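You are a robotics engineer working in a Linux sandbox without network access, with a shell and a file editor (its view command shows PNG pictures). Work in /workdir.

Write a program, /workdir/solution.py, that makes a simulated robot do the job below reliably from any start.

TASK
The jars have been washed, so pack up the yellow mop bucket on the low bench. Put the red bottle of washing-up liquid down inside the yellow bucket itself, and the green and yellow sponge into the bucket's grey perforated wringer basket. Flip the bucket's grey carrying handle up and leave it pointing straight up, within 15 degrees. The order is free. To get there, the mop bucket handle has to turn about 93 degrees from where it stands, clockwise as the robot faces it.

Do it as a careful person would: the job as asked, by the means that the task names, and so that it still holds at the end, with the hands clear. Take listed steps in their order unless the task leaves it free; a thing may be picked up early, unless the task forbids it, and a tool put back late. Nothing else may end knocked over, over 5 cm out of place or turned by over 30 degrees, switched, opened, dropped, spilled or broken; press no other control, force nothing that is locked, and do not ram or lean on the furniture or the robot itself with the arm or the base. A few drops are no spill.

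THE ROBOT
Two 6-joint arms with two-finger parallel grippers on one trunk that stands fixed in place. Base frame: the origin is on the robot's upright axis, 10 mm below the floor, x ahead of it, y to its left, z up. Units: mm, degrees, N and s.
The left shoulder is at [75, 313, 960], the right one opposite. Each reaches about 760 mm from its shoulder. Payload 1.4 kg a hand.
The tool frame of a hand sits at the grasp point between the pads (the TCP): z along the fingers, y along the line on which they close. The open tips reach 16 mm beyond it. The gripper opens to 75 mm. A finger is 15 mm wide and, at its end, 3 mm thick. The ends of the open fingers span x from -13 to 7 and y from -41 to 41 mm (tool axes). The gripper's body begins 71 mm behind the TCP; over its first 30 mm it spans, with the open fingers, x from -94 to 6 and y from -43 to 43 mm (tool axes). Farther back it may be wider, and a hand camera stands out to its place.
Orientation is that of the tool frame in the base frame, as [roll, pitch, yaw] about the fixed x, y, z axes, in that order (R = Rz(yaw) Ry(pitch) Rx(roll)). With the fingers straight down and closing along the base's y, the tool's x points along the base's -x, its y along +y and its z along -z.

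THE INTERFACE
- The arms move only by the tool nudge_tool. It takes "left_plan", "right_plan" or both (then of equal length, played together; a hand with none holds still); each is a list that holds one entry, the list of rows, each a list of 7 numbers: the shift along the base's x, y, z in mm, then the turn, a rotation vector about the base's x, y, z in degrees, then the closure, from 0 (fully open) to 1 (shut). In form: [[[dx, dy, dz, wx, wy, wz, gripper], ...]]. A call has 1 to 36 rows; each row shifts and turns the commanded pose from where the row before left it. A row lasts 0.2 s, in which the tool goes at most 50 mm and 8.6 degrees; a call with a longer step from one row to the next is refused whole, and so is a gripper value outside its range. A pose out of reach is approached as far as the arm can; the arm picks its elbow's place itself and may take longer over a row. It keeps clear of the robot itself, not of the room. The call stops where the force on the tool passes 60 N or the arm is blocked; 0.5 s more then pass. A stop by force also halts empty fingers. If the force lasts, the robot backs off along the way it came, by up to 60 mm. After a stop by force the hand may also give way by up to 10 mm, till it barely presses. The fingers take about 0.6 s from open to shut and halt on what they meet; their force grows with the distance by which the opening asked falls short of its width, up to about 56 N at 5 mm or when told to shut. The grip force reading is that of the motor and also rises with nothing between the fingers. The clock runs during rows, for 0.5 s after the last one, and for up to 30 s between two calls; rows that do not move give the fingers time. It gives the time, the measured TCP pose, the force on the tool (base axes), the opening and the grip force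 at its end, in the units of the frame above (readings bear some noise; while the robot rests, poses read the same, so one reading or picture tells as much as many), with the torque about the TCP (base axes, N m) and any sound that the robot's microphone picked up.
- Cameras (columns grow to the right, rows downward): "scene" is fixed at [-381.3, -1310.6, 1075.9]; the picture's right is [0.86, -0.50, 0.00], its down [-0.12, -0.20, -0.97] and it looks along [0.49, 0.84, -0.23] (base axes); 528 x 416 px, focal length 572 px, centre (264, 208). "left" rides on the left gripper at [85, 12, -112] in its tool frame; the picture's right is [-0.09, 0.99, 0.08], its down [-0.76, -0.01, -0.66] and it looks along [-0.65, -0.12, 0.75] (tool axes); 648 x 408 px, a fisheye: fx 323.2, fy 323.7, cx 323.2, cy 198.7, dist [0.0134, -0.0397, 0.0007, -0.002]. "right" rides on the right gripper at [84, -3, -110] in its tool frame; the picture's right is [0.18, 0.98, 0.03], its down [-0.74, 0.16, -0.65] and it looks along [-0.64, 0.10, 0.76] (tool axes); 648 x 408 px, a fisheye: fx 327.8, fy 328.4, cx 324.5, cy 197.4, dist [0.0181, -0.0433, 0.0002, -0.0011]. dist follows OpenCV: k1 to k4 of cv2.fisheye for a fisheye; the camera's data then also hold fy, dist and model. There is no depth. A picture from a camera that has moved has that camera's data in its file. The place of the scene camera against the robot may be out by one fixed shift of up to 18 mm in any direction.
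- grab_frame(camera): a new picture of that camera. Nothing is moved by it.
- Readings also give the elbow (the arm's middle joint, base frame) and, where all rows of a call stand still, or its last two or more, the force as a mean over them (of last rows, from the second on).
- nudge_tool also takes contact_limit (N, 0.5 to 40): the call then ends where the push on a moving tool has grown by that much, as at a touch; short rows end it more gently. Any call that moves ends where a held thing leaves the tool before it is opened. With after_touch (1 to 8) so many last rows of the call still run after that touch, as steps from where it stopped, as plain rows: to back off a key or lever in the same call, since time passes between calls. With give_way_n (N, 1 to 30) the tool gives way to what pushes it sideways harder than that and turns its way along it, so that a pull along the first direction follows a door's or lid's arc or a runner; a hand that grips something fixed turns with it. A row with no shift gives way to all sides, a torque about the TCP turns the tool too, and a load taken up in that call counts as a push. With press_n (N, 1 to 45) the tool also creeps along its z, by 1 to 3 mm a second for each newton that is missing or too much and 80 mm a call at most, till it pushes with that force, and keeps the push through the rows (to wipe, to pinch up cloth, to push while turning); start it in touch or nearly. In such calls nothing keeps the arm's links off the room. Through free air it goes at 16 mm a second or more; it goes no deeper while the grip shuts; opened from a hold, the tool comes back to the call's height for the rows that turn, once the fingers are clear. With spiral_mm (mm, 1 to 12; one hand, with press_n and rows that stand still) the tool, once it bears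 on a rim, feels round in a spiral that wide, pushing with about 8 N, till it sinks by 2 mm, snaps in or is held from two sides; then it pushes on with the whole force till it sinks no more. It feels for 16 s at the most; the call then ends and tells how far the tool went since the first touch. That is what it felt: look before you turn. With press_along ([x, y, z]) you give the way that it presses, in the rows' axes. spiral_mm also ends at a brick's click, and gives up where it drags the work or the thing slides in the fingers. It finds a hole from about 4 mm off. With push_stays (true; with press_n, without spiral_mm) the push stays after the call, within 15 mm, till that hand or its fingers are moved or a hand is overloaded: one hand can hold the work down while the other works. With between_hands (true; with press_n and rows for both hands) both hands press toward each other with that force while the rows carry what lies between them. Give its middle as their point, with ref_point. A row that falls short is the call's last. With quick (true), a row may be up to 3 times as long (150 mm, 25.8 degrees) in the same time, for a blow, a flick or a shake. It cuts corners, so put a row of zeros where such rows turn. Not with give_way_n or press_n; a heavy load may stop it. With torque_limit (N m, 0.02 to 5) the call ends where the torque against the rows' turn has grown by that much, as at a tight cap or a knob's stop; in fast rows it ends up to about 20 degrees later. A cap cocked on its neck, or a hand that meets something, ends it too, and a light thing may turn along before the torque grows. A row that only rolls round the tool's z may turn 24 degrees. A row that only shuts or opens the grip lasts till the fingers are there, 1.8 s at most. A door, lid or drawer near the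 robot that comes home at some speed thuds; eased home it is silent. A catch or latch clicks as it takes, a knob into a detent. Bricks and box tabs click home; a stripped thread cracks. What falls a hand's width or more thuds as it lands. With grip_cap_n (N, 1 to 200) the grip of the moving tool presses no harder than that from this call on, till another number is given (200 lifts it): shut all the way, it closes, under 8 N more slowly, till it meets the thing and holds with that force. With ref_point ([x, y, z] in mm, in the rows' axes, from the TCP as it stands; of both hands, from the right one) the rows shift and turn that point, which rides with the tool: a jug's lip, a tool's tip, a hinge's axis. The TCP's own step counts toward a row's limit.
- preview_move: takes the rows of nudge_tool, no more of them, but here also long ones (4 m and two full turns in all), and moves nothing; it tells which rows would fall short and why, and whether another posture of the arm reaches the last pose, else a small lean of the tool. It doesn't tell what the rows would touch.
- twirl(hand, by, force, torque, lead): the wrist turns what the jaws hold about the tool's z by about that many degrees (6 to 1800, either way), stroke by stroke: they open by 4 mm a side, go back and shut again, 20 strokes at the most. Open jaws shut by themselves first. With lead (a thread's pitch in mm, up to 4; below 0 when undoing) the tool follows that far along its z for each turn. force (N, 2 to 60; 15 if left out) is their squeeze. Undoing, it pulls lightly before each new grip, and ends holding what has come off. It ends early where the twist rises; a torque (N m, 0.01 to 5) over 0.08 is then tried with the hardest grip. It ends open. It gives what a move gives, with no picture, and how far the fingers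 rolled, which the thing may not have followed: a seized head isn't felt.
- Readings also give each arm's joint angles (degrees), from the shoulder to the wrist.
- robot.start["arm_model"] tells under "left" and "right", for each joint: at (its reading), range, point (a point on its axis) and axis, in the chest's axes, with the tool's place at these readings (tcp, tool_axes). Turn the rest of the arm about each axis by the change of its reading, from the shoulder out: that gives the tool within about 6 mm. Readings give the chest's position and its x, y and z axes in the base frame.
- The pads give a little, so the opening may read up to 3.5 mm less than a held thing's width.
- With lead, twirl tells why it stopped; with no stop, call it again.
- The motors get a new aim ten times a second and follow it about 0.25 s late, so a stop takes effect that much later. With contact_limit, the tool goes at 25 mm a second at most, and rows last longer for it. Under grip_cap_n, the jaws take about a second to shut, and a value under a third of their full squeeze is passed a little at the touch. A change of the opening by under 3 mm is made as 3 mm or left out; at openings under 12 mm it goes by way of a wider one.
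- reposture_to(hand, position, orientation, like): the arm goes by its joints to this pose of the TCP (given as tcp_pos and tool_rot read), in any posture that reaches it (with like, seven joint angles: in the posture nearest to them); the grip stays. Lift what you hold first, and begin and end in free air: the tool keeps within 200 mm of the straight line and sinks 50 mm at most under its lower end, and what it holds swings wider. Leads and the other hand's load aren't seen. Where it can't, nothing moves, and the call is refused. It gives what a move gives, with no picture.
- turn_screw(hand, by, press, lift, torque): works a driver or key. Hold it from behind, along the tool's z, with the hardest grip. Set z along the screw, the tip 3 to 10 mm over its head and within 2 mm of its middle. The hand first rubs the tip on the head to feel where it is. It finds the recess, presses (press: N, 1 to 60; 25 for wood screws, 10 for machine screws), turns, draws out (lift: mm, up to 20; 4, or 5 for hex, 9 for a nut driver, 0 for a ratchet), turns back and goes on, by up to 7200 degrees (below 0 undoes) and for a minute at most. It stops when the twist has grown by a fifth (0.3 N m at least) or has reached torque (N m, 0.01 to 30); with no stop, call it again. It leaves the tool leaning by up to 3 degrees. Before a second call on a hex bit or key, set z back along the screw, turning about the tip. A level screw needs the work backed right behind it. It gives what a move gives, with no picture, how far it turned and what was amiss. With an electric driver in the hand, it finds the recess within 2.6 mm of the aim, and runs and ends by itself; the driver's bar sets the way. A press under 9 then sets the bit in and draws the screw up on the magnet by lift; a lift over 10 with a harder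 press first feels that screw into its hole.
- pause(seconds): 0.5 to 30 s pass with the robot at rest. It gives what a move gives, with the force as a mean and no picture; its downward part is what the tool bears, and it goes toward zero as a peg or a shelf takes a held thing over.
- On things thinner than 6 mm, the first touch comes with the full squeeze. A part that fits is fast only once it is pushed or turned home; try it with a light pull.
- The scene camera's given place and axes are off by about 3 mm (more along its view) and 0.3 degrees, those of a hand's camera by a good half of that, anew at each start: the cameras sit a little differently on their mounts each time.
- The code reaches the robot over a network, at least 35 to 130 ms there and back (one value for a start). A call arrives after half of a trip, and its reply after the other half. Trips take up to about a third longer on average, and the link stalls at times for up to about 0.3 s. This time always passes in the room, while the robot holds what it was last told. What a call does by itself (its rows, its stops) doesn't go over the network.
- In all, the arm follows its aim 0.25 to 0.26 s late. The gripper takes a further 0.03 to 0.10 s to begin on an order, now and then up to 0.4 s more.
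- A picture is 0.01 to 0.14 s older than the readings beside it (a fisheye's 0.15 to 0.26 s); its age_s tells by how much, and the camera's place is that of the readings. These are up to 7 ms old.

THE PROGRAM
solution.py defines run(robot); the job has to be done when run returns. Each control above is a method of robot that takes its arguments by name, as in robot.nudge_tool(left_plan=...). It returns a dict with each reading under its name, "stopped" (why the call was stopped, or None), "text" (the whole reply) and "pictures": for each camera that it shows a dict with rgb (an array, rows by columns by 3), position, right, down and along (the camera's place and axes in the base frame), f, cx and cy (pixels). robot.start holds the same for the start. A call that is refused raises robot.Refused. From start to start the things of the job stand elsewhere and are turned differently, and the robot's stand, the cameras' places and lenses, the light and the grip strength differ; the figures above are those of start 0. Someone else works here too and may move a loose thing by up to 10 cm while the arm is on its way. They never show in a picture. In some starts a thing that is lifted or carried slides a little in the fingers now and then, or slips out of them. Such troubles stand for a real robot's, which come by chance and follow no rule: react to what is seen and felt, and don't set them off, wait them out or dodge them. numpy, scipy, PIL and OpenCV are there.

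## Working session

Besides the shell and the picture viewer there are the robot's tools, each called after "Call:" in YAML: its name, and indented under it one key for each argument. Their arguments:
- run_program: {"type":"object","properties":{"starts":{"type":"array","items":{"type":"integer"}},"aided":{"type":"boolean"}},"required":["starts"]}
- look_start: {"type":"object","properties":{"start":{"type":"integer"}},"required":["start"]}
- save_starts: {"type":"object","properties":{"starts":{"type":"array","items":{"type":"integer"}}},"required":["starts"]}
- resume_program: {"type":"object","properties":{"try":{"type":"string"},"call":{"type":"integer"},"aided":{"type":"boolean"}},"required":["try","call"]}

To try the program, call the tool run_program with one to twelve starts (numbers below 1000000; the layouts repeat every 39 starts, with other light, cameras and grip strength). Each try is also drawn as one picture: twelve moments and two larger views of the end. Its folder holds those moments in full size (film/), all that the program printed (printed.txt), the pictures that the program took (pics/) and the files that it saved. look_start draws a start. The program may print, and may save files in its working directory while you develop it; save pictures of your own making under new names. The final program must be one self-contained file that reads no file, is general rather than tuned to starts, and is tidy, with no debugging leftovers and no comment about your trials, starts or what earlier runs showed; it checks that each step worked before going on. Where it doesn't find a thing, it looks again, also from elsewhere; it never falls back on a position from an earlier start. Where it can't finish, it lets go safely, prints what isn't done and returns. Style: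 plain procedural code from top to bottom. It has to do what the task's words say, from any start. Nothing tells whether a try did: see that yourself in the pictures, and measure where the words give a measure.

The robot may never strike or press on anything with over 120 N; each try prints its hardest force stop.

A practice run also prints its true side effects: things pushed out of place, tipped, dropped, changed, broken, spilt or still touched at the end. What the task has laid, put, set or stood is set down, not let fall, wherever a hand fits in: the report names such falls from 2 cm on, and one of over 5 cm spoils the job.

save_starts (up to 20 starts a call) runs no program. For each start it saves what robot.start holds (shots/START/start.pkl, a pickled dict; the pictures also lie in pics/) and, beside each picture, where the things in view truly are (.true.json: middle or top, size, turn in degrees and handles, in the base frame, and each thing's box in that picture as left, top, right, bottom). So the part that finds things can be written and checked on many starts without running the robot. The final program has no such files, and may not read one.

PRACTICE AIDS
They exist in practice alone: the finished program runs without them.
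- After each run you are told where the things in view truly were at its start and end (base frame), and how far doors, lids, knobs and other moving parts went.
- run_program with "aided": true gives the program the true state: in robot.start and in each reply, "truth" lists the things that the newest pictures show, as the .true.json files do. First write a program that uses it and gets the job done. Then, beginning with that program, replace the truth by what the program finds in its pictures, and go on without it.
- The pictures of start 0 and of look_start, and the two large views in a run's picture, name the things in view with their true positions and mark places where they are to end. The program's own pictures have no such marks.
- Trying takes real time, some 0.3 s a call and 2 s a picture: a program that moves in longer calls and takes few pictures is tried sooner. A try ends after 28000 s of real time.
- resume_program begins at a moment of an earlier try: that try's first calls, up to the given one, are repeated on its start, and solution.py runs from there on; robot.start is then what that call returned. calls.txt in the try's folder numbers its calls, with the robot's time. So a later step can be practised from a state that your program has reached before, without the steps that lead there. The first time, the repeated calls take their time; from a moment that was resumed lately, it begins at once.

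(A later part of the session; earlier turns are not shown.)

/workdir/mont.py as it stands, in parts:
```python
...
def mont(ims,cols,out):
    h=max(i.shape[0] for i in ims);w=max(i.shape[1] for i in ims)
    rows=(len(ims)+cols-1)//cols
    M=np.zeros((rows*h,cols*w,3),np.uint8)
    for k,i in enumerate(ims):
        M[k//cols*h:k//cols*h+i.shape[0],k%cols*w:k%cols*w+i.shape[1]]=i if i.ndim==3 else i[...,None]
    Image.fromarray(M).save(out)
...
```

Call:
run_program:
  starts: [7860,7861,7862,7863,7864,7865,7866,7867,7868,7869,7870,7871]

```text
start 7860: the program ran to its end; ended at 634 s after 229 calls; force stops 0; side effects: sponge was let fall 4 cm into its place; picture: runs/064_start7860/film.png
truly, at the start (base frame, mm): washing-up liquid middle [397.0, 406.0, 499.0], turned 65.0 degrees; mop bucket top [431.0, 176.0, 390.0], turned -16.0 degrees; sponge middle [558.0, -81.0, 403.0]; mop bucket top [580.0, 133.0, 543.0], turned -16.0 degrees; mop bucket handle middle [492.0, 62.0, 628.0], turned to 93.0 degrees (shut 93.0, open -93.0)
truly, at the end (base frame, mm): washing-up liquid middle [425.0, 152.0, 503.0], turned 43.0 degrees; sponge middle [584.0, 124.0, 560.0]; mop bucket top [583.0, 133.0, 543.0], turned -6.0 degrees; mop bucket handle middle [519.0, 139.0, 725.0], turned to 0.5 degrees (shut 93.0, open -93.0); jar lid middle [528.0, -507.0, 803.0], turned -107.0 degrees
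truly, parts that move: mop bucket handle turns from 93 (shut) to -93 (open) degrees: 93 at the start, 0.5 to 93 on the way, 0.5 at the end
Done: the bucket is packed and its handle is up.

start 7861: the program ran to its end; ended at 436 s after 178 calls; force stops 0; side effects: none; picture: runs/064_start7861/film.png
truly, at the start (base frame, mm): washing-up liquid middle [398.0, 354.0, 500.0], turned -86.0 degrees; sponge middle [483.0, -240.0, 404.0]; mop bucket handle middle [595.0, 24.0, 629.0], turned to 93.0 degrees (shut 93.0, open -93.0)
truly, at the end (base frame, mm): washing-up liquid middle [493.0, 113.0, 504.0], turned -85.0 degrees; sponge middle [662.0, 116.0, 561.0]; mop bucket top [656.0, 112.0, 544.0], turned 0.0 degrees; mop bucket handle middle [591.0, 109.0, 726.0], turned to 1.4 degrees (shut 93.0, open -93.0); jar lid middle [570.0, -493.0, 804.0], turned -48.0 degrees
truly, parts that move: mop bucket handle turns from 93 (shut) to -93 (open) degrees: 93 at the start, 1.4 to 93 on the way, 1.4 at the end
Done: the bucket is packed and its handle is up.

start 7862: the program ran to its end; ended at 315 s after 140 calls; force stops 0; side effects: sponge was let fall 2 cm into its place; picture: runs/064_start7862/film.png
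truly, at the start (base frame, mm): washing-up liquid middle [440.0, 278.0, 489.0], turned -169.0 degrees; sponge middle [398.0, -251.0, 393.0]; mop bucket top [609.0, -18.0, 534.0], turned 1.0 degrees; mop bucket handle middle [546.0, -112.0, 618.0], turned to 93.0 degrees (shut 93.0, open -93.0)
truly, at the end (base frame, mm): washing-up liquid middle [451.0, -25.0, 493.0], turned -164.0 degrees; sponge middle [604.0, -18.0, 550.0]; mop bucket top [609.0, -18.0, 534.0], turned 1.0 degrees; mop bucket handle middle [544.0, -17.0, 716.0], turned to -1.1 degrees (shut 93.0, open -93.0); jar lid middle [541.0, -499.0, 794.0], turned -98.0 degrees
truly, parts that move: mop bucket handle turns from 93 (shut) to -93 (open) degrees: 93 at the start, -1.1 to 93 on the way, -1.1 at the end
Done: the bucket is packed and its handle is up.

start 7863: the program ran to its end; ended at 282 s after 133 calls; force stops 0; side effects: none; picture: runs/064_start7863/film.png
truly, at the start (base frame, mm): washing-up liquid middle [442.0, 182.0, 487.0], turned 29.0 degrees; sponge middle [355.0, -306.0, 391.0]; mop bucket top [564.0, -94.0, 531.0], turned -4.0 degrees; mop bucket handle middle [493.0, -183.0, 616.0], turned to 93.0 degrees (shut 93.0, open -93.0); jar lid middle [511.0, -600.0, 791.0], turned -115.0 degrees
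truly, at the end (base frame, mm): washing-up liquid middle [404.0, -85.0, 491.0], turned 44.0 degrees; sponge middle [559.0, -93.0, 548.0]; mop bucket handle middle [501.0, -92.0, 713.0], turned to 3.1 degrees (shut 93.0, open -93.0); jar lid middle [511.0, -600.0, 791.0], turned -115.0 degrees
truly, parts that move: mop bucket handle turns from 93 (shut) to -93 (open) degrees: 93 at the start, 3.1 to 93 on the way, 3.1 at the end
Done: the bucket is packed and its handle is up.

start 7864: the program ran to its end; ended at 384 s after 161 calls; force stops 0; side effects: none; picture: runs/064_start7864/film.png
truly, at the start (base frame, mm): washing-up liquid middle [399.0, 415.0, 497.0], turned 13.0 degrees; sponge middle [508.0, -142.0, 401.0]; mop bucket top [472.0, 115.0, 541.0], turned -165.0 degrees; mop bucket handle middle [510.0, 222.0, 626.0], turned to 93.0 degrees (shut 93.0, open -93.0)
truly, at the end (base frame, mm): washing-up liquid middle [651.0, 156.0, 501.0], turned 98.0 degrees; sponge middle [482.0, 115.0, 558.0]; mop bucket top [472.0, 115.0, 541.0], turned -165.0 degrees; mop bucket handle middle [534.0, 135.0, 723.0], turned to 1.8 degrees (shut 93.0, open -93.0); jar lid middle [616.0, -448.0, 801.0], turned -89.0 degrees
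truly, parts that move: mop bucket handle turns from 93 (shut) to -93 (open) degrees: 93 at the start, 1.8 to 93 on the way, 1.8 at the end
Done: the bucket is packed and its handle is up.

start 7865: the program ran to its end; ended at 481 s after 182 calls; force stops 0; side effects: sponge was let fall 3 cm into its place; picture: runs/064_start7865/film.png
truly, at the start (base frame, mm): washing-up liquid middle [463.0, 415.0, 496.0], turned 7.0 degrees; mop bucket top [412.0, 141.0, 387.0], turned -4.0 degrees; sponge middle [513.0, -199.0, 399.0]; mop bucket top [567.0, 130.0, 540.0], turned -4.0 degrees; mop bucket handle middle [496.0, 42.0, 624.0], turned to 93.0 degrees (shut 93.0, open -93.0)
truly, at the end (base frame, mm): washing-up liquid middle [385.0, 164.0, 500.0], turned -101.0 degrees; mop bucket top [406.0, 153.0, 387.0], turned -7.0 degrees; sponge middle [561.0, 139.0, 556.0]; mop bucket top [560.0, 134.0, 540.0], turned -7.0 degrees; mop bucket handle middle [496.0, 141.0, 722.0], turned to 0.3 degrees (shut 93.0, open -93.0); jar lid middle [584.0, -486.0, 800.0], turned -59.0 degrees
truly, parts that move: mop bucket handle turns from 93 (shut) to -93 (open) degrees: 93 at the start, 0.3 to 93 on the way, 0.3 at the end
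Mishap: stopped in row 15 (left hand): the held thing left the tool; the commanded pose is now the measured one
Mishap: a pose is out of reach
Done: the bucket is packed and its handle is up.

start 7866: the program ran to its end; ended at 350 s after 142 calls; force stops 0; side effects: none; picture: runs/064_start7866/film.png
truly, at the start (base frame, mm): washing-up liquid middle [492.0, 355.0, 492.0], turned 129.0 degrees; mop bucket top [555.0, 97.0, 383.0], turned -99.0 degrees; sponge middle [569.0, -263.0, 396.0]; mop bucket top [530.0, -56.0, 536.0], turned -99.0 degrees; mop bucket handle middle [449.0, 23.0, 620.0], turned to 93.0 degrees (shut 93.0, open -93.0)
truly, at the end (base frame, mm): washing-up liquid middle [559.0, 97.0, 496.0], turned 49.0 degrees; mop bucket top [556.0, 94.0, 383.0], turned -99.0 degrees; sponge middle [528.0, -65.0, 553.0]; mop bucket top [533.0, -59.0, 536.0], turned -99.0 degrees; mop bucket handle middle [539.0, 6.0, 718.0], turned to 2.3 degrees (shut 93.0, open -93.0); jar lid middle [554.0, -521.0, 796.0], turned -52.0 degrees
truly, parts that move: mop bucket handle turns from 93 (shut) to -93 (open) degrees: 93 at the start, 2.3 to 93 on the way, 2.3 at the end
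Done: the bucket is packed and its handle is up.

start 7867: the program ran to its end; ended at 339 s after 156 calls; force stops 0; side effects: none; picture: runs/064_start7867/film.png
truly, at the start (base frame, mm): washing-up liquid middle [512.0, 354.0, 501.0], turned -42.0 degrees; mop bucket top [550.0, 137.0, 392.0], turned -88.0 degrees; sponge middle [494.0, -224.0, 405.0]; mop bucket top [556.0, -17.0, 545.0], turned -88.0 degrees; mop bucket handle middle [461.0, 43.0, 629.0], turned to 93.0 degrees (shut 93.0, open -93.0)
truly, at the end (base frame, mm): washing-up liquid middle [555.0, 141.0, 505.0], turned 44.0 degrees; sponge middle [563.0, -18.0, 562.0]; mop bucket top [569.0, -14.0, 545.0], turned -86.0 degrees; mop bucket handle middle [568.0, 51.0, 727.0], turned to -2.3 degrees (shut 93.0, open -93.0); jar lid middle [624.0, -562.0, 805.0], turned -56.0 degrees
truly, parts that move: mop bucket handle turns from 93 (shut) to -93 (open) degrees: 93 at the start, -2.3 to 93 on the way, -2.3 at the end
Done: the bucket is packed and its handle is up.

start 7868: the program ran to its end; ended at 492 s after 183 calls; force stops 0; side effects: none; picture: runs/064_start7868/film.png
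truly, at the start (base frame, mm): washing-up liquid middle [501.0, 221.0, 498.0], turned 5.0 degrees; mop bucket top [633.0, 11.0, 390.0], turned -160.0 degrees; sponge middle [608.0, -228.0, 402.0]; mop bucket top [488.0, -42.0, 543.0], turned -160.0 degrees; mop bucket handle middle [517.0, 67.0, 627.0], turned to 93.0 degrees (shut 93.0, open -93.0)
truly, at the end (base frame, mm): washing-up liquid middle [626.0, 38.0, 502.0], turned -46.0 degrees; sponge middle [484.0, -40.0, 559.0]; mop bucket top [486.0, -35.0, 543.0], turned -161.0 degrees; mop bucket handle middle [546.0, -10.0, 724.0], turned to 2.2 degrees (shut 93.0, open -93.0); jar lid middle [594.0, -549.0, 803.0], turned -26.0 degrees
truly, parts that move: mop bucket handle turns from 93 (shut) to -93 (open) degrees: 93 at the start, 2.2 to 93 on the way, 2.2 at the end
Done: the bucket is packed and its handle is up.

start 7869: the program ran to its end; ended at 455 s after 191 calls; force stops 0; side effects: none; picture: runs/064_start7869/film.png
truly, at the start (base frame, mm): washing-up liquid middle [459.0, 301.0, 488.0], turned -36.0 degrees; mop bucket top [648.0, 21.0, 379.0], turned -151.0 degrees; sponge middle [387.0, -304.0, 392.0]; mop bucket top [512.0, -55.0, 532.0], turned -151.0 degrees; mop bucket handle middle [524.0, 58.0, 617.0], turned to 93.0 degrees (shut 93.0, open -93.0)
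truly, at the end (base frame, mm): washing-up liquid middle [640.0, 24.0, 492.0], turned -133.0 degrees; sponge middle [500.0, -52.0, 549.0]; mop bucket top [501.0, -46.0, 532.0], turned -156.0 degrees; mop bucket handle middle [561.0, -20.0, 714.0], turned to -0.7 degrees (shut 93.0, open -93.0); jar lid middle [527.0, -585.0, 792.0], turned -131.0 degrees
truly, parts that move: mop bucket handle turns from 93 (shut) to -93 (open) degrees: 93 at the start, -0.7 to 93 on the way, -0.7 at the end
Done: the bucket is packed and its handle is up.

start 7870: the program ran to its end; ended at 411 s after 166 calls; force stops 0; side effects: none; picture: runs/064_start7870/film.png
truly, at the start (base frame, mm): washing-up liquid middle [431.0, 313.0, 503.0], turned -49.0 degrees; sponge middle [461.0, -145.0, 407.0]; mop bucket top [610.0, 108.0, 548.0], turned 9.0 degrees; mop bucket handle middle [561.0, 7.0, 632.0], turned to 93.0 degrees (shut 93.0, open -93.0)
truly, at the end (base frame, mm): washing-up liquid middle [443.0, 78.0, 507.0], turned -39.0 degrees; sponge middle [602.0, 114.0, 566.0]; mop bucket top [607.0, 103.0, 548.0], turned 7.0 degrees; mop bucket handle middle [542.0, 96.0, 730.0], turned to -0.2 degrees (shut 93.0, open -93.0); jar lid middle [577.0, -506.0, 808.0], turned -141.0 degrees
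truly, parts that move: mop bucket handle turns from 93 (shut) to -93 (open) degrees: 93 at the start, -0.2 to 93 on the way, -0.2 at the end
Done: the bucket is packed and its handle is up.

start 7871: the program ran to its end; ended at 316 s after 148 calls; force stops 0; side effects: sponge was let fall 3 cm into its place; picture: runs/064_start7871/film.png
truly, at the start (base frame, mm): washing-up liquid middle [611.0, 265.0, 500.0], turned 139.0 degrees; sponge middle [385.0, -214.0, 404.0]; mop bucket top [644.0, 37.0, 545.0], turned -8.0 degrees; mop bucket handle middle [568.0, -46.0, 629.0], turned to 93.0 degrees (shut 93.0, open -93.0); jar lid middle [466.0, -570.0, 805.0], turned -104.0 degrees
truly, at the end (base frame, mm): washing-up liquid middle [475.0, 57.0, 504.0], turned 164.0 degrees; sponge middle [650.0, 35.0, 561.0]; mop bucket top [645.0, 36.0, 545.0], turned -8.0 degrees; mop bucket handle middle [580.0, 42.0, 727.0], turned to 1.4 degrees (shut 93.0, open -93.0); jar lid middle [466.0, -570.0, 805.0], turned -104.0 degrees
truly, parts that move: mop bucket handle turns from 93 (shut) to -93 (open) degrees: 93 at the start, 1.4 to 93 on the way, 1.4 at the end
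Done: the bucket is packed and its handle is up.
```

```bash
cd /workdir; cat src/*.py | cmp - solution.py && echo same; cmp solution.py runs/064_start7871/solution.py && echo same-as-run; ls runs | tail -3; df -h . | tail -1
```

```text
same
same-as-run
064_start7869
064_start7870
064_start7871
/dev/vda        252G  6.7G   75G   9% /
```

View /workdir/runs/064_start7860/film.png

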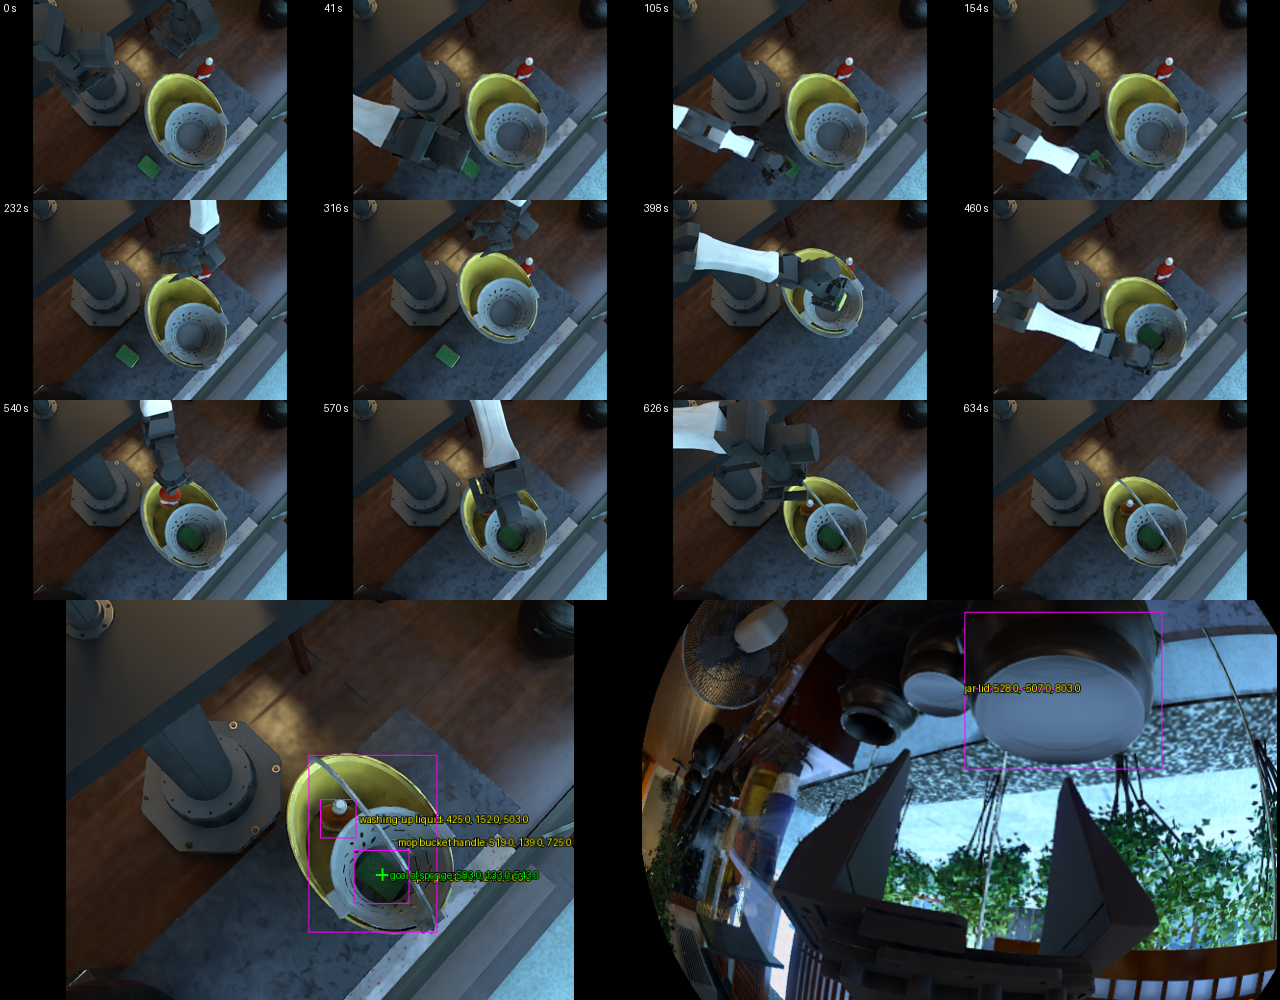

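Call:
run_program:
  starts: [7872,7873,7874,7875,7876,7877,7878,7879,7880,7881,7882,7883]

```text
start 7872: the program ran to its end; ended at 472 s after 180 calls; force stops 0; side effects: sponge was let fall 4 cm into its place; picture: runs/065_start7872/film.png
truly, at the start (base frame, mm): washing-up liquid middle [442.0, 402.0, 501.0], turned 98.0 degrees; sponge middle [456.0, -275.0, 405.0]; mop bucket top [616.0, 29.0, 546.0], turned -86.0 degrees; mop bucket handle middle [519.0, 87.0, 630.0], turned to 93.0 degrees (shut 93.0, open -93.0)
truly, at the end (base frame, mm): washing-up liquid middle [620.0, 193.0, 505.0], turned 26.0 degrees; sponge middle [627.0, 32.0, 562.0]; mop bucket top [625.0, 38.0, 546.0], turned -91.0 degrees; mop bucket handle middle [628.0, 103.0, 728.0], turned to -1.1 degrees (shut 93.0, open -93.0); jar lid middle [507.0, -556.0, 806.0], turned -48.0 degrees
truly, parts that move: mop bucket handle turns from 93 (shut) to -93 (open) degrees: 93 at the start, -1.1 to 93 on the way, -1.1 at the end
Done: the bucket is packed and its handle is up.

start 7873: the program ran to its end; ended at 609 s after 259 calls; force stops 0; side effects: none; picture: runs/065_start7873/film.png
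truly, at the start (base frame, mm): washing-up liquid middle [365.0, 397.0, 502.0], turned -98.0 degrees; mop bucket top [530.0, -11.0, 394.0], turned 74.0 degrees; sponge middle [472.0, -170.0, 406.0]; mop bucket top [571.0, 138.0, 547.0], turned 74.0 degrees; mop bucket handle middle [643.0, 50.0, 631.0], turned to 93.0 degrees (shut 93.0, open -93.0); jar lid middle [499.0, -450.0, 807.0], turned -83.0 degrees
truly, at the end (base frame, mm): washing-up liquid middle [517.0, -33.0, 506.0], turned 162.0 degrees; sponge middle [585.0, 128.0, 563.0]; mop bucket top [582.0, 129.0, 547.0], turned 71.0 degrees; mop bucket handle middle [569.0, 65.0, 728.0], turned to 4.8 degrees (shut 93.0, open -93.0); jar lid middle [499.0, -450.0, 807.0], turned -83.0 degrees
truly, parts that move: mop bucket handle turns from 93 (shut) to -93 (open) degrees: 93 at the start, 4.8 to 93 on the way, 4.8 at the end
Mishap: stopped in row 34 (left hand): the held thing left the tool; the commanded pose is now the measured one
Mishap: the hand is caught on something
Done: the bucket is packed and its handle is up.

start 7874: the program ran to its end; ended at 343 s after 142 calls; force stops 0; side effects: washing up liquid was dropped, not set down; washing-up liquid was let fall 35 cm into its place; sponge was let fall 3 cm into its place; picture: runs/065_start7874/film.png
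truly, at the start (base frame, mm): washing-up liquid middle [478.0, 335.0, 499.0], turned -55.0 degrees; mop bucket top [554.0, -18.0, 391.0], turned 89.0 degrees; sponge middle [447.0, -293.0, 403.0]; mop bucket top [556.0, 137.0, 544.0], turned 89.0 degrees; mop bucket handle middle [648.0, 71.0, 628.0], turned to 93.0 degrees (shut 93.0, open -93.0)
truly, at the end (base frame, mm): washing-up liquid middle [593.0, 83.0, 416.0], turned 17.0 degrees; mop bucket top [574.0, -23.0, 391.0], turned 94.0 degrees; sponge middle [562.0, 136.0, 560.0]; mop bucket top [562.0, 132.0, 544.0], turned 94.0 degrees; mop bucket handle middle [570.0, 67.0, 726.0], turned to 1.5 degrees (shut 93.0, open -93.0); jar lid middle [587.0, -606.0, 804.0], turned -131.0 degrees
truly, parts that move: mop bucket handle turns from 93 (shut) to -93 (open) degrees: 93 at the start, 1.5 to 93 on the way, 1.5 at the end
Mishap: stopped in row 8 (left hand): the held thing left the tool; the commanded pose is now the measured one
Mishap: stopped in row 1 (left hand): the held thing left the tool; the commanded pose is now the measured one
Done: the bucket is packed and its handle is up.

start 7875: the program ran to its end; ended at 297 s after 142 calls; force stops 0; side effects: none; picture: runs/065_start7875/film.png
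truly, at the start (base frame, mm): washing-up liquid middle [398.0, 289.0, 488.0], turned -96.0 degrees; mop bucket top [606.0, 91.0, 379.0], turned -158.0 degrees; sponge middle [502.0, -172.0, 392.0]; mop bucket top [462.0, 33.0, 532.0], turned -158.0 degrees; mop bucket handle middle [487.0, 144.0, 617.0], turned to 93.0 degrees (shut 93.0, open -93.0)
truly, at the end (base frame, mm): washing-up liquid middle [612.0, 121.0, 492.0], turned -48.0 degrees; sponge middle [457.0, 27.0, 549.0]; mop bucket top [462.0, 33.0, 532.0], turned -158.0 degrees; mop bucket handle middle [521.0, 59.0, 714.0], turned to 1.9 degrees (shut 93.0, open -93.0); jar lid middle [590.0, -459.0, 792.0], turned -117.0 degrees
truly, parts that move: mop bucket handle turns from 93 (shut) to -93 (open) degrees: 93 at the start, 1.9 to 93 on the way, 1.9 at the end
Done: the bucket is packed and its handle is up.

start 7876: the program ran to its end; ended at 326 s after 137 calls; force stops 0; side effects: none; picture: runs/065_start7876/film.png
truly, at the start (base frame, mm): washing-up liquid middle [437.0, 335.0, 486.0], turned -76.0 degrees; sponge middle [463.0, -241.0, 389.0]; mop bucket handle middle [518.0, 59.0, 614.0], turned to 93.0 degrees (shut 93.0, open -93.0)
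truly, at the end (base frame, mm): washing-up liquid middle [585.0, 166.0, 490.0], turned -152.0 degrees; sponge middle [618.0, 11.0, 546.0]; mop bucket top [621.0, 9.0, 530.0], turned -80.0 degrees; mop bucket handle middle [607.0, 72.0, 712.0], turned to 1.4 degrees (shut 93.0, open -93.0); jar lid middle [471.0, -554.0, 790.0], turned -111.0 degrees
truly, parts that move: mop bucket handle turns from 93 (shut) to -93 (open) degrees: 93 at the start, 1.4 to 93 on the way, 1.4 at the end
Done: the bucket is packed and its handle is up.

start 7877: the program ran to its end; ended at 414 s after 176 calls; force stops 0; side effects: none; picture: runs/065_start7877/film.png
truly, at the start (base frame, mm): washing-up liquid middle [592.0, 350.0, 486.0], turned 26.0 degrees; mop bucket top [481.0, 12.0, 377.0], turned 12.0 degrees; sponge middle [443.0, -197.0, 389.0]; mop bucket top [633.0, 43.0, 530.0], turned 12.0 degrees; mop bucket handle middle [589.0, -61.0, 614.0], turned to 93.0 degrees (shut 93.0, open -93.0); jar lid middle [458.0, -531.0, 790.0], turned -68.0 degrees
truly, at the end (base frame, mm): washing-up liquid middle [485.0, 22.0, 490.0], turned 32.0 degrees; sponge middle [638.0, 72.0, 546.0]; mop bucket top [642.0, 64.0, 530.0], turned 13.0 degrees; mop bucket handle middle [579.0, 47.0, 712.0], turned to 1.6 degrees (shut 93.0, open -93.0); jar lid middle [458.0, -531.0, 790.0], turned -68.0 degrees
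truly, parts that move: mop bucket handle turns from 93 (shut) to -93 (open) degrees: 93 at the start, 1.6 to 93 on the way, 1.6 at the end
Done: the bucket is packed and its handle is up.

start 7878: the program ran to its end; ended at 596 s after 210 calls; force stops 0; side effects: none; picture: runs/065_start7878/film.png
truly, at the start (base frame, mm): washing-up liquid middle [571.0, 323.0, 505.0], turned 63.0 degrees; sponge middle [573.0, -179.0, 409.0]; mop bucket top [573.0, 71.0, 550.0], turned 164.0 degrees; mop bucket handle middle [661.0, 142.0, 634.0], turned to 93.0 degrees (shut 93.0, open -93.0)
truly, at the end (base frame, mm): washing-up liquid middle [742.0, 11.0, 509.0], turned 85.0 degrees; sponge middle [565.0, 45.0, 566.0]; mop bucket top [560.0, 48.0, 550.0], turned 171.0 degrees; mop bucket handle middle [624.0, 38.0, 731.0], turned to 0.3 degrees (shut 93.0, open -93.0); jar lid middle [512.0, -636.0, 810.0], turned -102.0 degrees
truly, parts that move: mop bucket handle turns from 93 (shut) to -93 (open) degrees: 93 at the start, 0.3 to 93 on the way, 0.3 at the end
Done: the bucket is packed and its handle is up.

start 7879: the program ran to its end; ended at 541 s after 226 calls; force stops 0; side effects: none; picture: runs/065_start7879/film.png
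truly, at the start (base frame, mm): washing-up liquid middle [491.0, 268.0, 489.0], turned -114.0 degrees; mop bucket top [663.0, 34.0, 381.0], turned -178.0 degrees; sponge middle [371.0, -186.0, 393.0]; mop bucket top [508.0, 29.0, 534.0], turned -178.0 degrees; mop bucket handle middle [570.0, 124.0, 618.0], turned to 93.0 degrees (shut 93.0, open -93.0)
truly, at the end (base frame, mm): washing-up liquid middle [680.0, 53.0, 493.0], turned -73.0 degrees; sponge middle [503.0, 19.0, 550.0]; mop bucket top [508.0, 23.0, 534.0], turned -175.0 degrees; mop bucket handle middle [572.0, 33.0, 715.0], turned to 2.2 degrees (shut 93.0, open -93.0); jar lid middle [532.0, -499.0, 794.0], turned -104.0 degrees
truly, parts that move: mop bucket handle turns from 93 (shut) to -93 (open) degrees: 93 at the start, 2.2 to 93 on the way, 2.2 at the end
Mishap: stopped in row 8 (left hand): the held thing left the tool; the commanded pose is now the measured one
Mishap: a pose is out of reach
Done: the bucket is packed and its handle is up.

start 7880: the program ran to its end; ended at 409 s after 168 calls; force stops 0; side effects: none; picture: runs/065_start7880/film.png
truly, at the start (base frame, mm): washing-up liquid middle [579.0, 343.0, 493.0], turned -93.0 degrees; sponge middle [392.0, -195.0, 397.0]; mop bucket top [621.0, 111.0, 537.0], turned 0.0 degrees; mop bucket handle middle [557.0, 18.0, 622.0], turned to 93.0 degrees (shut 93.0, open -93.0)
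truly, at the end (base frame, mm): washing-up liquid middle [466.0, 96.0, 497.0], turned -74.0 degrees; mop bucket top [469.0, 101.0, 384.0], turned 2.0 degrees; sponge middle [624.0, 110.0, 554.0]; mop bucket top [624.0, 107.0, 537.0], turned 2.0 degrees; mop bucket handle middle [560.0, 101.0, 719.0], turned to 2.6 degrees (shut 93.0, open -93.0); jar lid middle [475.0, -542.0, 797.0], turned -88.0 degrees
truly, parts that move: mop bucket handle turns from 93 (shut) to -93 (open) degrees: 93 at the start, 2.6 to 93 on the way, 2.6 at the end
Done: the bucket is packed and its handle is up.

start 7881: the program ran to its end; ended at 302 s after 136 calls; force stops 0; side effects: none; picture: runs/065_start7881/film.png
truly, at the start (base frame, mm): washing-up liquid middle [523.0, 327.0, 494.0], turned -39.0 degrees; sponge middle [491.0, -197.0, 398.0]; mop bucket top [458.0, 68.0, 538.0], turned -165.0 degrees; mop bucket handle middle [497.0, 174.0, 623.0], turned to 93.0 degrees (shut 93.0, open -93.0)
truly, at the end (base frame, mm): washing-up liquid middle [619.0, 132.0, 498.0], turned -45.0 degrees; sponge middle [460.0, 62.0, 555.0]; mop bucket top [458.0, 68.0, 538.0], turned -165.0 degrees; mop bucket handle middle [521.0, 85.0, 720.0], turned to -0.0 degrees (shut 93.0, open -93.0); jar lid middle [469.0, -541.0, 798.0], turned -83.0 degrees
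truly, parts that move: mop bucket handle turns from 93 (shut) to -93 (open) degrees: 93 at the start, -0 to 93 on the way, -0 at the end
Done: the bucket is packed and its handle is up.

start 7882: the program ran to its end; ended at 400 s after 188 calls; force stops 0; side effects: none; picture: runs/065_start7882/film.png
truly, at the start (base frame, mm): washing-up liquid middle [400.0, 406.0, 492.0], turned 160.0 degrees; mop bucket top [616.0, 29.0, 383.0], turned 170.0 degrees; sponge middle [395.0, -232.0, 396.0]; mop bucket top [464.0, 56.0, 536.0], turned 170.0 degrees; mop bucket handle middle [543.0, 136.0, 621.0], turned to 93.0 degrees (shut 93.0, open -93.0)
truly, at the end (base frame, mm): washing-up liquid middle [634.0, 29.0, 496.0], turned 85.0 degrees; sponge middle [453.0, 65.0, 553.0]; mop bucket top [458.0, 68.0, 536.0], turned 166.0 degrees; mop bucket handle middle [521.0, 53.0, 718.0], turned to 0.6 degrees (shut 93.0, open -93.0); jar lid middle [586.0, -521.0, 796.0], turned -37.0 degrees
truly, parts that move: mop bucket handle turns from 93 (shut) to -93 (open) degrees: 93 at the start, 0.6 to 93 on the way, 0.6 at the end
Done: the bucket is packed and its handle is up.

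start 7883: the program ran to its end; ended at 553 s after 210 calls; force stops 0; side effects: none; picture: runs/065_start7883/film.png
truly, at the start (base frame, mm): washing-up liquid middle [543.0, 451.0, 492.0], turned -91.0 degrees; mop bucket top [662.0, 254.0, 384.0], turned -178.0 degrees; sponge middle [495.0, -161.0, 396.0]; mop bucket top [507.0, 248.0, 537.0], turned -178.0 degrees; mop bucket handle middle [568.0, 343.0, 621.0], turned to 93.0 degrees (shut 93.0, open -93.0)
truly, at the end (base frame, mm): washing-up liquid middle [670.0, 254.0, 496.0], turned -63.0 degrees; mop bucket top [641.0, 247.0, 384.0], turned -173.0 degrees; sponge middle [490.0, 232.0, 553.0]; mop bucket top [487.0, 227.0, 537.0], turned -173.0 degrees; mop bucket handle middle [551.0, 237.0, 719.0], turned to 1.1 degrees (shut 93.0, open -93.0); jar lid middle [587.0, -513.0, 797.0], turned -65.0 degrees
truly, parts that move: mop bucket handle turns from 93 (shut) to -93 (open) degrees: 93 at the start, 1.1 to 93 on the way, 1.1 at the end
Done: the bucket is packed and its handle is up.
```

```bash
cd /workdir && sed -n 20,75p runs/065_start7874/calls.txt | awk '{printf "%s:%s%s ", $1,$2,substr($4,1,1)}'; echo; ls runs/065_start7874/pics | grep png | tr '\n' ' '; cat mont.py
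```

```text
20:57.4g 21:58.4g 22:66.3n 23:75.0n 24:75.1g 25:85.0n 26:85.1g 27:86.7n 28:86.8g 29:88.3n 30:89.3n 31:91.7n 32:92.9n 33:95.4n 34:96.2r 35:96.2g 36:100.8n 37:102.0n 38:102.0g 39:113.2n 40:113.3g 41:114.9n 42:115.0g 43:116.4n 44:119.0n 45:120.1n 46:122.7n 47:123.9n 48:125.1n 49:126.3n 50:137.4n 51:145.2n 52:148.3n 53:148.4g 54:148.6g 55:148.8g 56:149.9n 57:151.0n 58:151.8r 59:151.9g 60:154.6n 61:155.8n 62:155.8g 63:156.0g 64:156.2g 65:163.4n 66:172.6n 67:172.6g 68:181.8r 69:187.6n 70:187.7g 71:189.0n 72:190.0n 73:190.1g 74:191.3n 75:194.5n 
000_left.png 000_right.png 000_scene.png 003_scene.png 007_left.png 010_left.png 014_left.png 020_right.png 023_right.png 027_right.png 028_scene.png 033_left.png 036_left.png 038_left.png 046_scene.png 050_left.png 053_left.png 055_left.png 069_left.png 070_scene.png 071_scene.png 075_scene.png 078_left.png 079_scene.png 080_scene.png 084_right.png 088_right.png 091_right.png 101_right.png 102_scene.png 107_right.png 108_scene.png 110_right.png 111_scene.png 113_right.png 114_scene.png 120_right.png 122_right.png 127_right.png 128_scene.png 129_scene.png 133_left.png 136_left.png 137_scene.png 145_left.png 146_scene.png 147_scene.png 149_left.png 152_left.png 153_scene.png 161_left.png 162_scene.png 163_scene.png 164_scene.png import sys,pickle,numpy as np,cv2
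from PIL import Image
def mont(ims,cols,out):
    h=max(i.shape[0] for i in ims);w=max(i.shape[1] for i in ims)
    rows=(len(ims)+cols-1)//cols
    M=np.zeros((rows*h,cols*w,3),np.uint8)
    for k,i in enumerate(ims):
        M[k//cols*h:k//cols*h+i.shape[0],k%cols*w:k%cols*w+i.shape[1]]=i if i.ndim==3 else i[...,None]
    Image.fromarray(M).save(out)
if __name__=='__main__':
    cam=sys.argv[1];a,b=int(sys.argv[2]),int(sys.argv[3])
    ims=[]
    for s in range(a,b):
        st=pickle.load(open(f'shots/{s}/start.pkl','rb'))
        im=st['pictures'][cam]['rgb'].copy()
        cv2.putText(im,str(s),(10,30),0,1,(255,0,255),2)
        ims.append(im)
    mont(ims,int(sys.argv[4]),sys.argv[5])
```

View /workdir/runs/065_start7874/film.png

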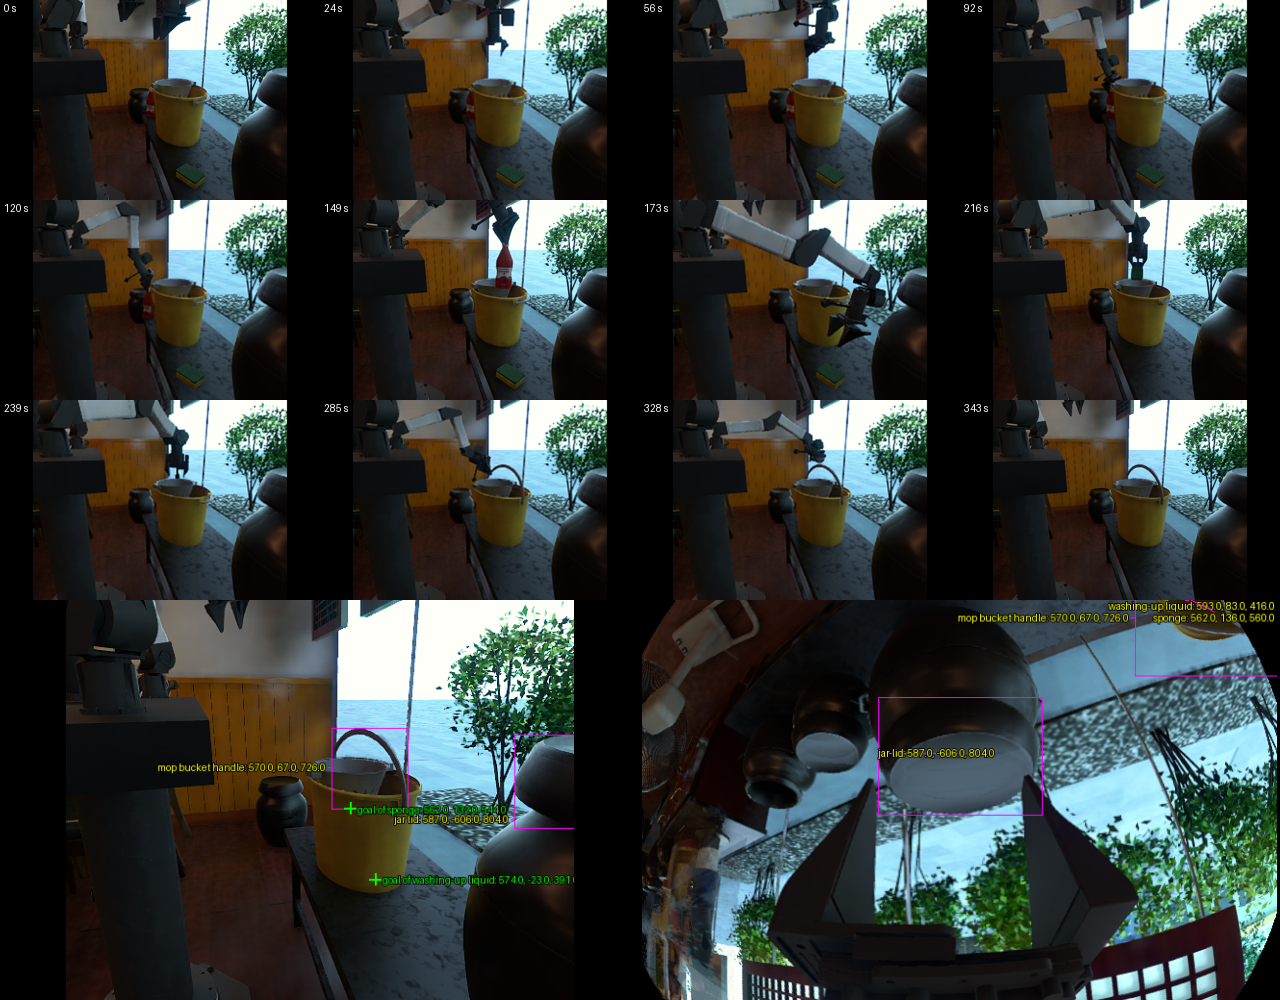

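```bash
cd /workdir && python - <<'EOF'
from mont import *
d='runs/065_start7874/pics/'
g=lambda f:(255*(np.array(Image.open(d+f).convert('RGB'))/255.)**0.6).astype(np.uint8)
ims=[g('038_left.png'),g('055_left.png'),g('069_left.png'),cv2.resize(g('071_scene.png')[40:204,220:420],None,fx=2.48,fy=2.48,interpolation=cv2.INTER_CUBIC)]
mont(ims,2,'m.png')
EOF
cat runs/065_start7874/pics/069_left.json | head -c 900
```

```text
{"position": [402.5, -9.9, 952.7], "right": [0.1022, 0.9878, 0.1174], "down": [0.3262, -0.1447, 0.9342], "along": [0.9398, -0.0572, -0.3371], "f": 329.0, "cx": 334.6, "cy": 198.4, "fy": 329.6, "dist": [0.0114, -0.0388, -0.001, -0.0014], "model": "fisheye", "age_s": 0.219}
```

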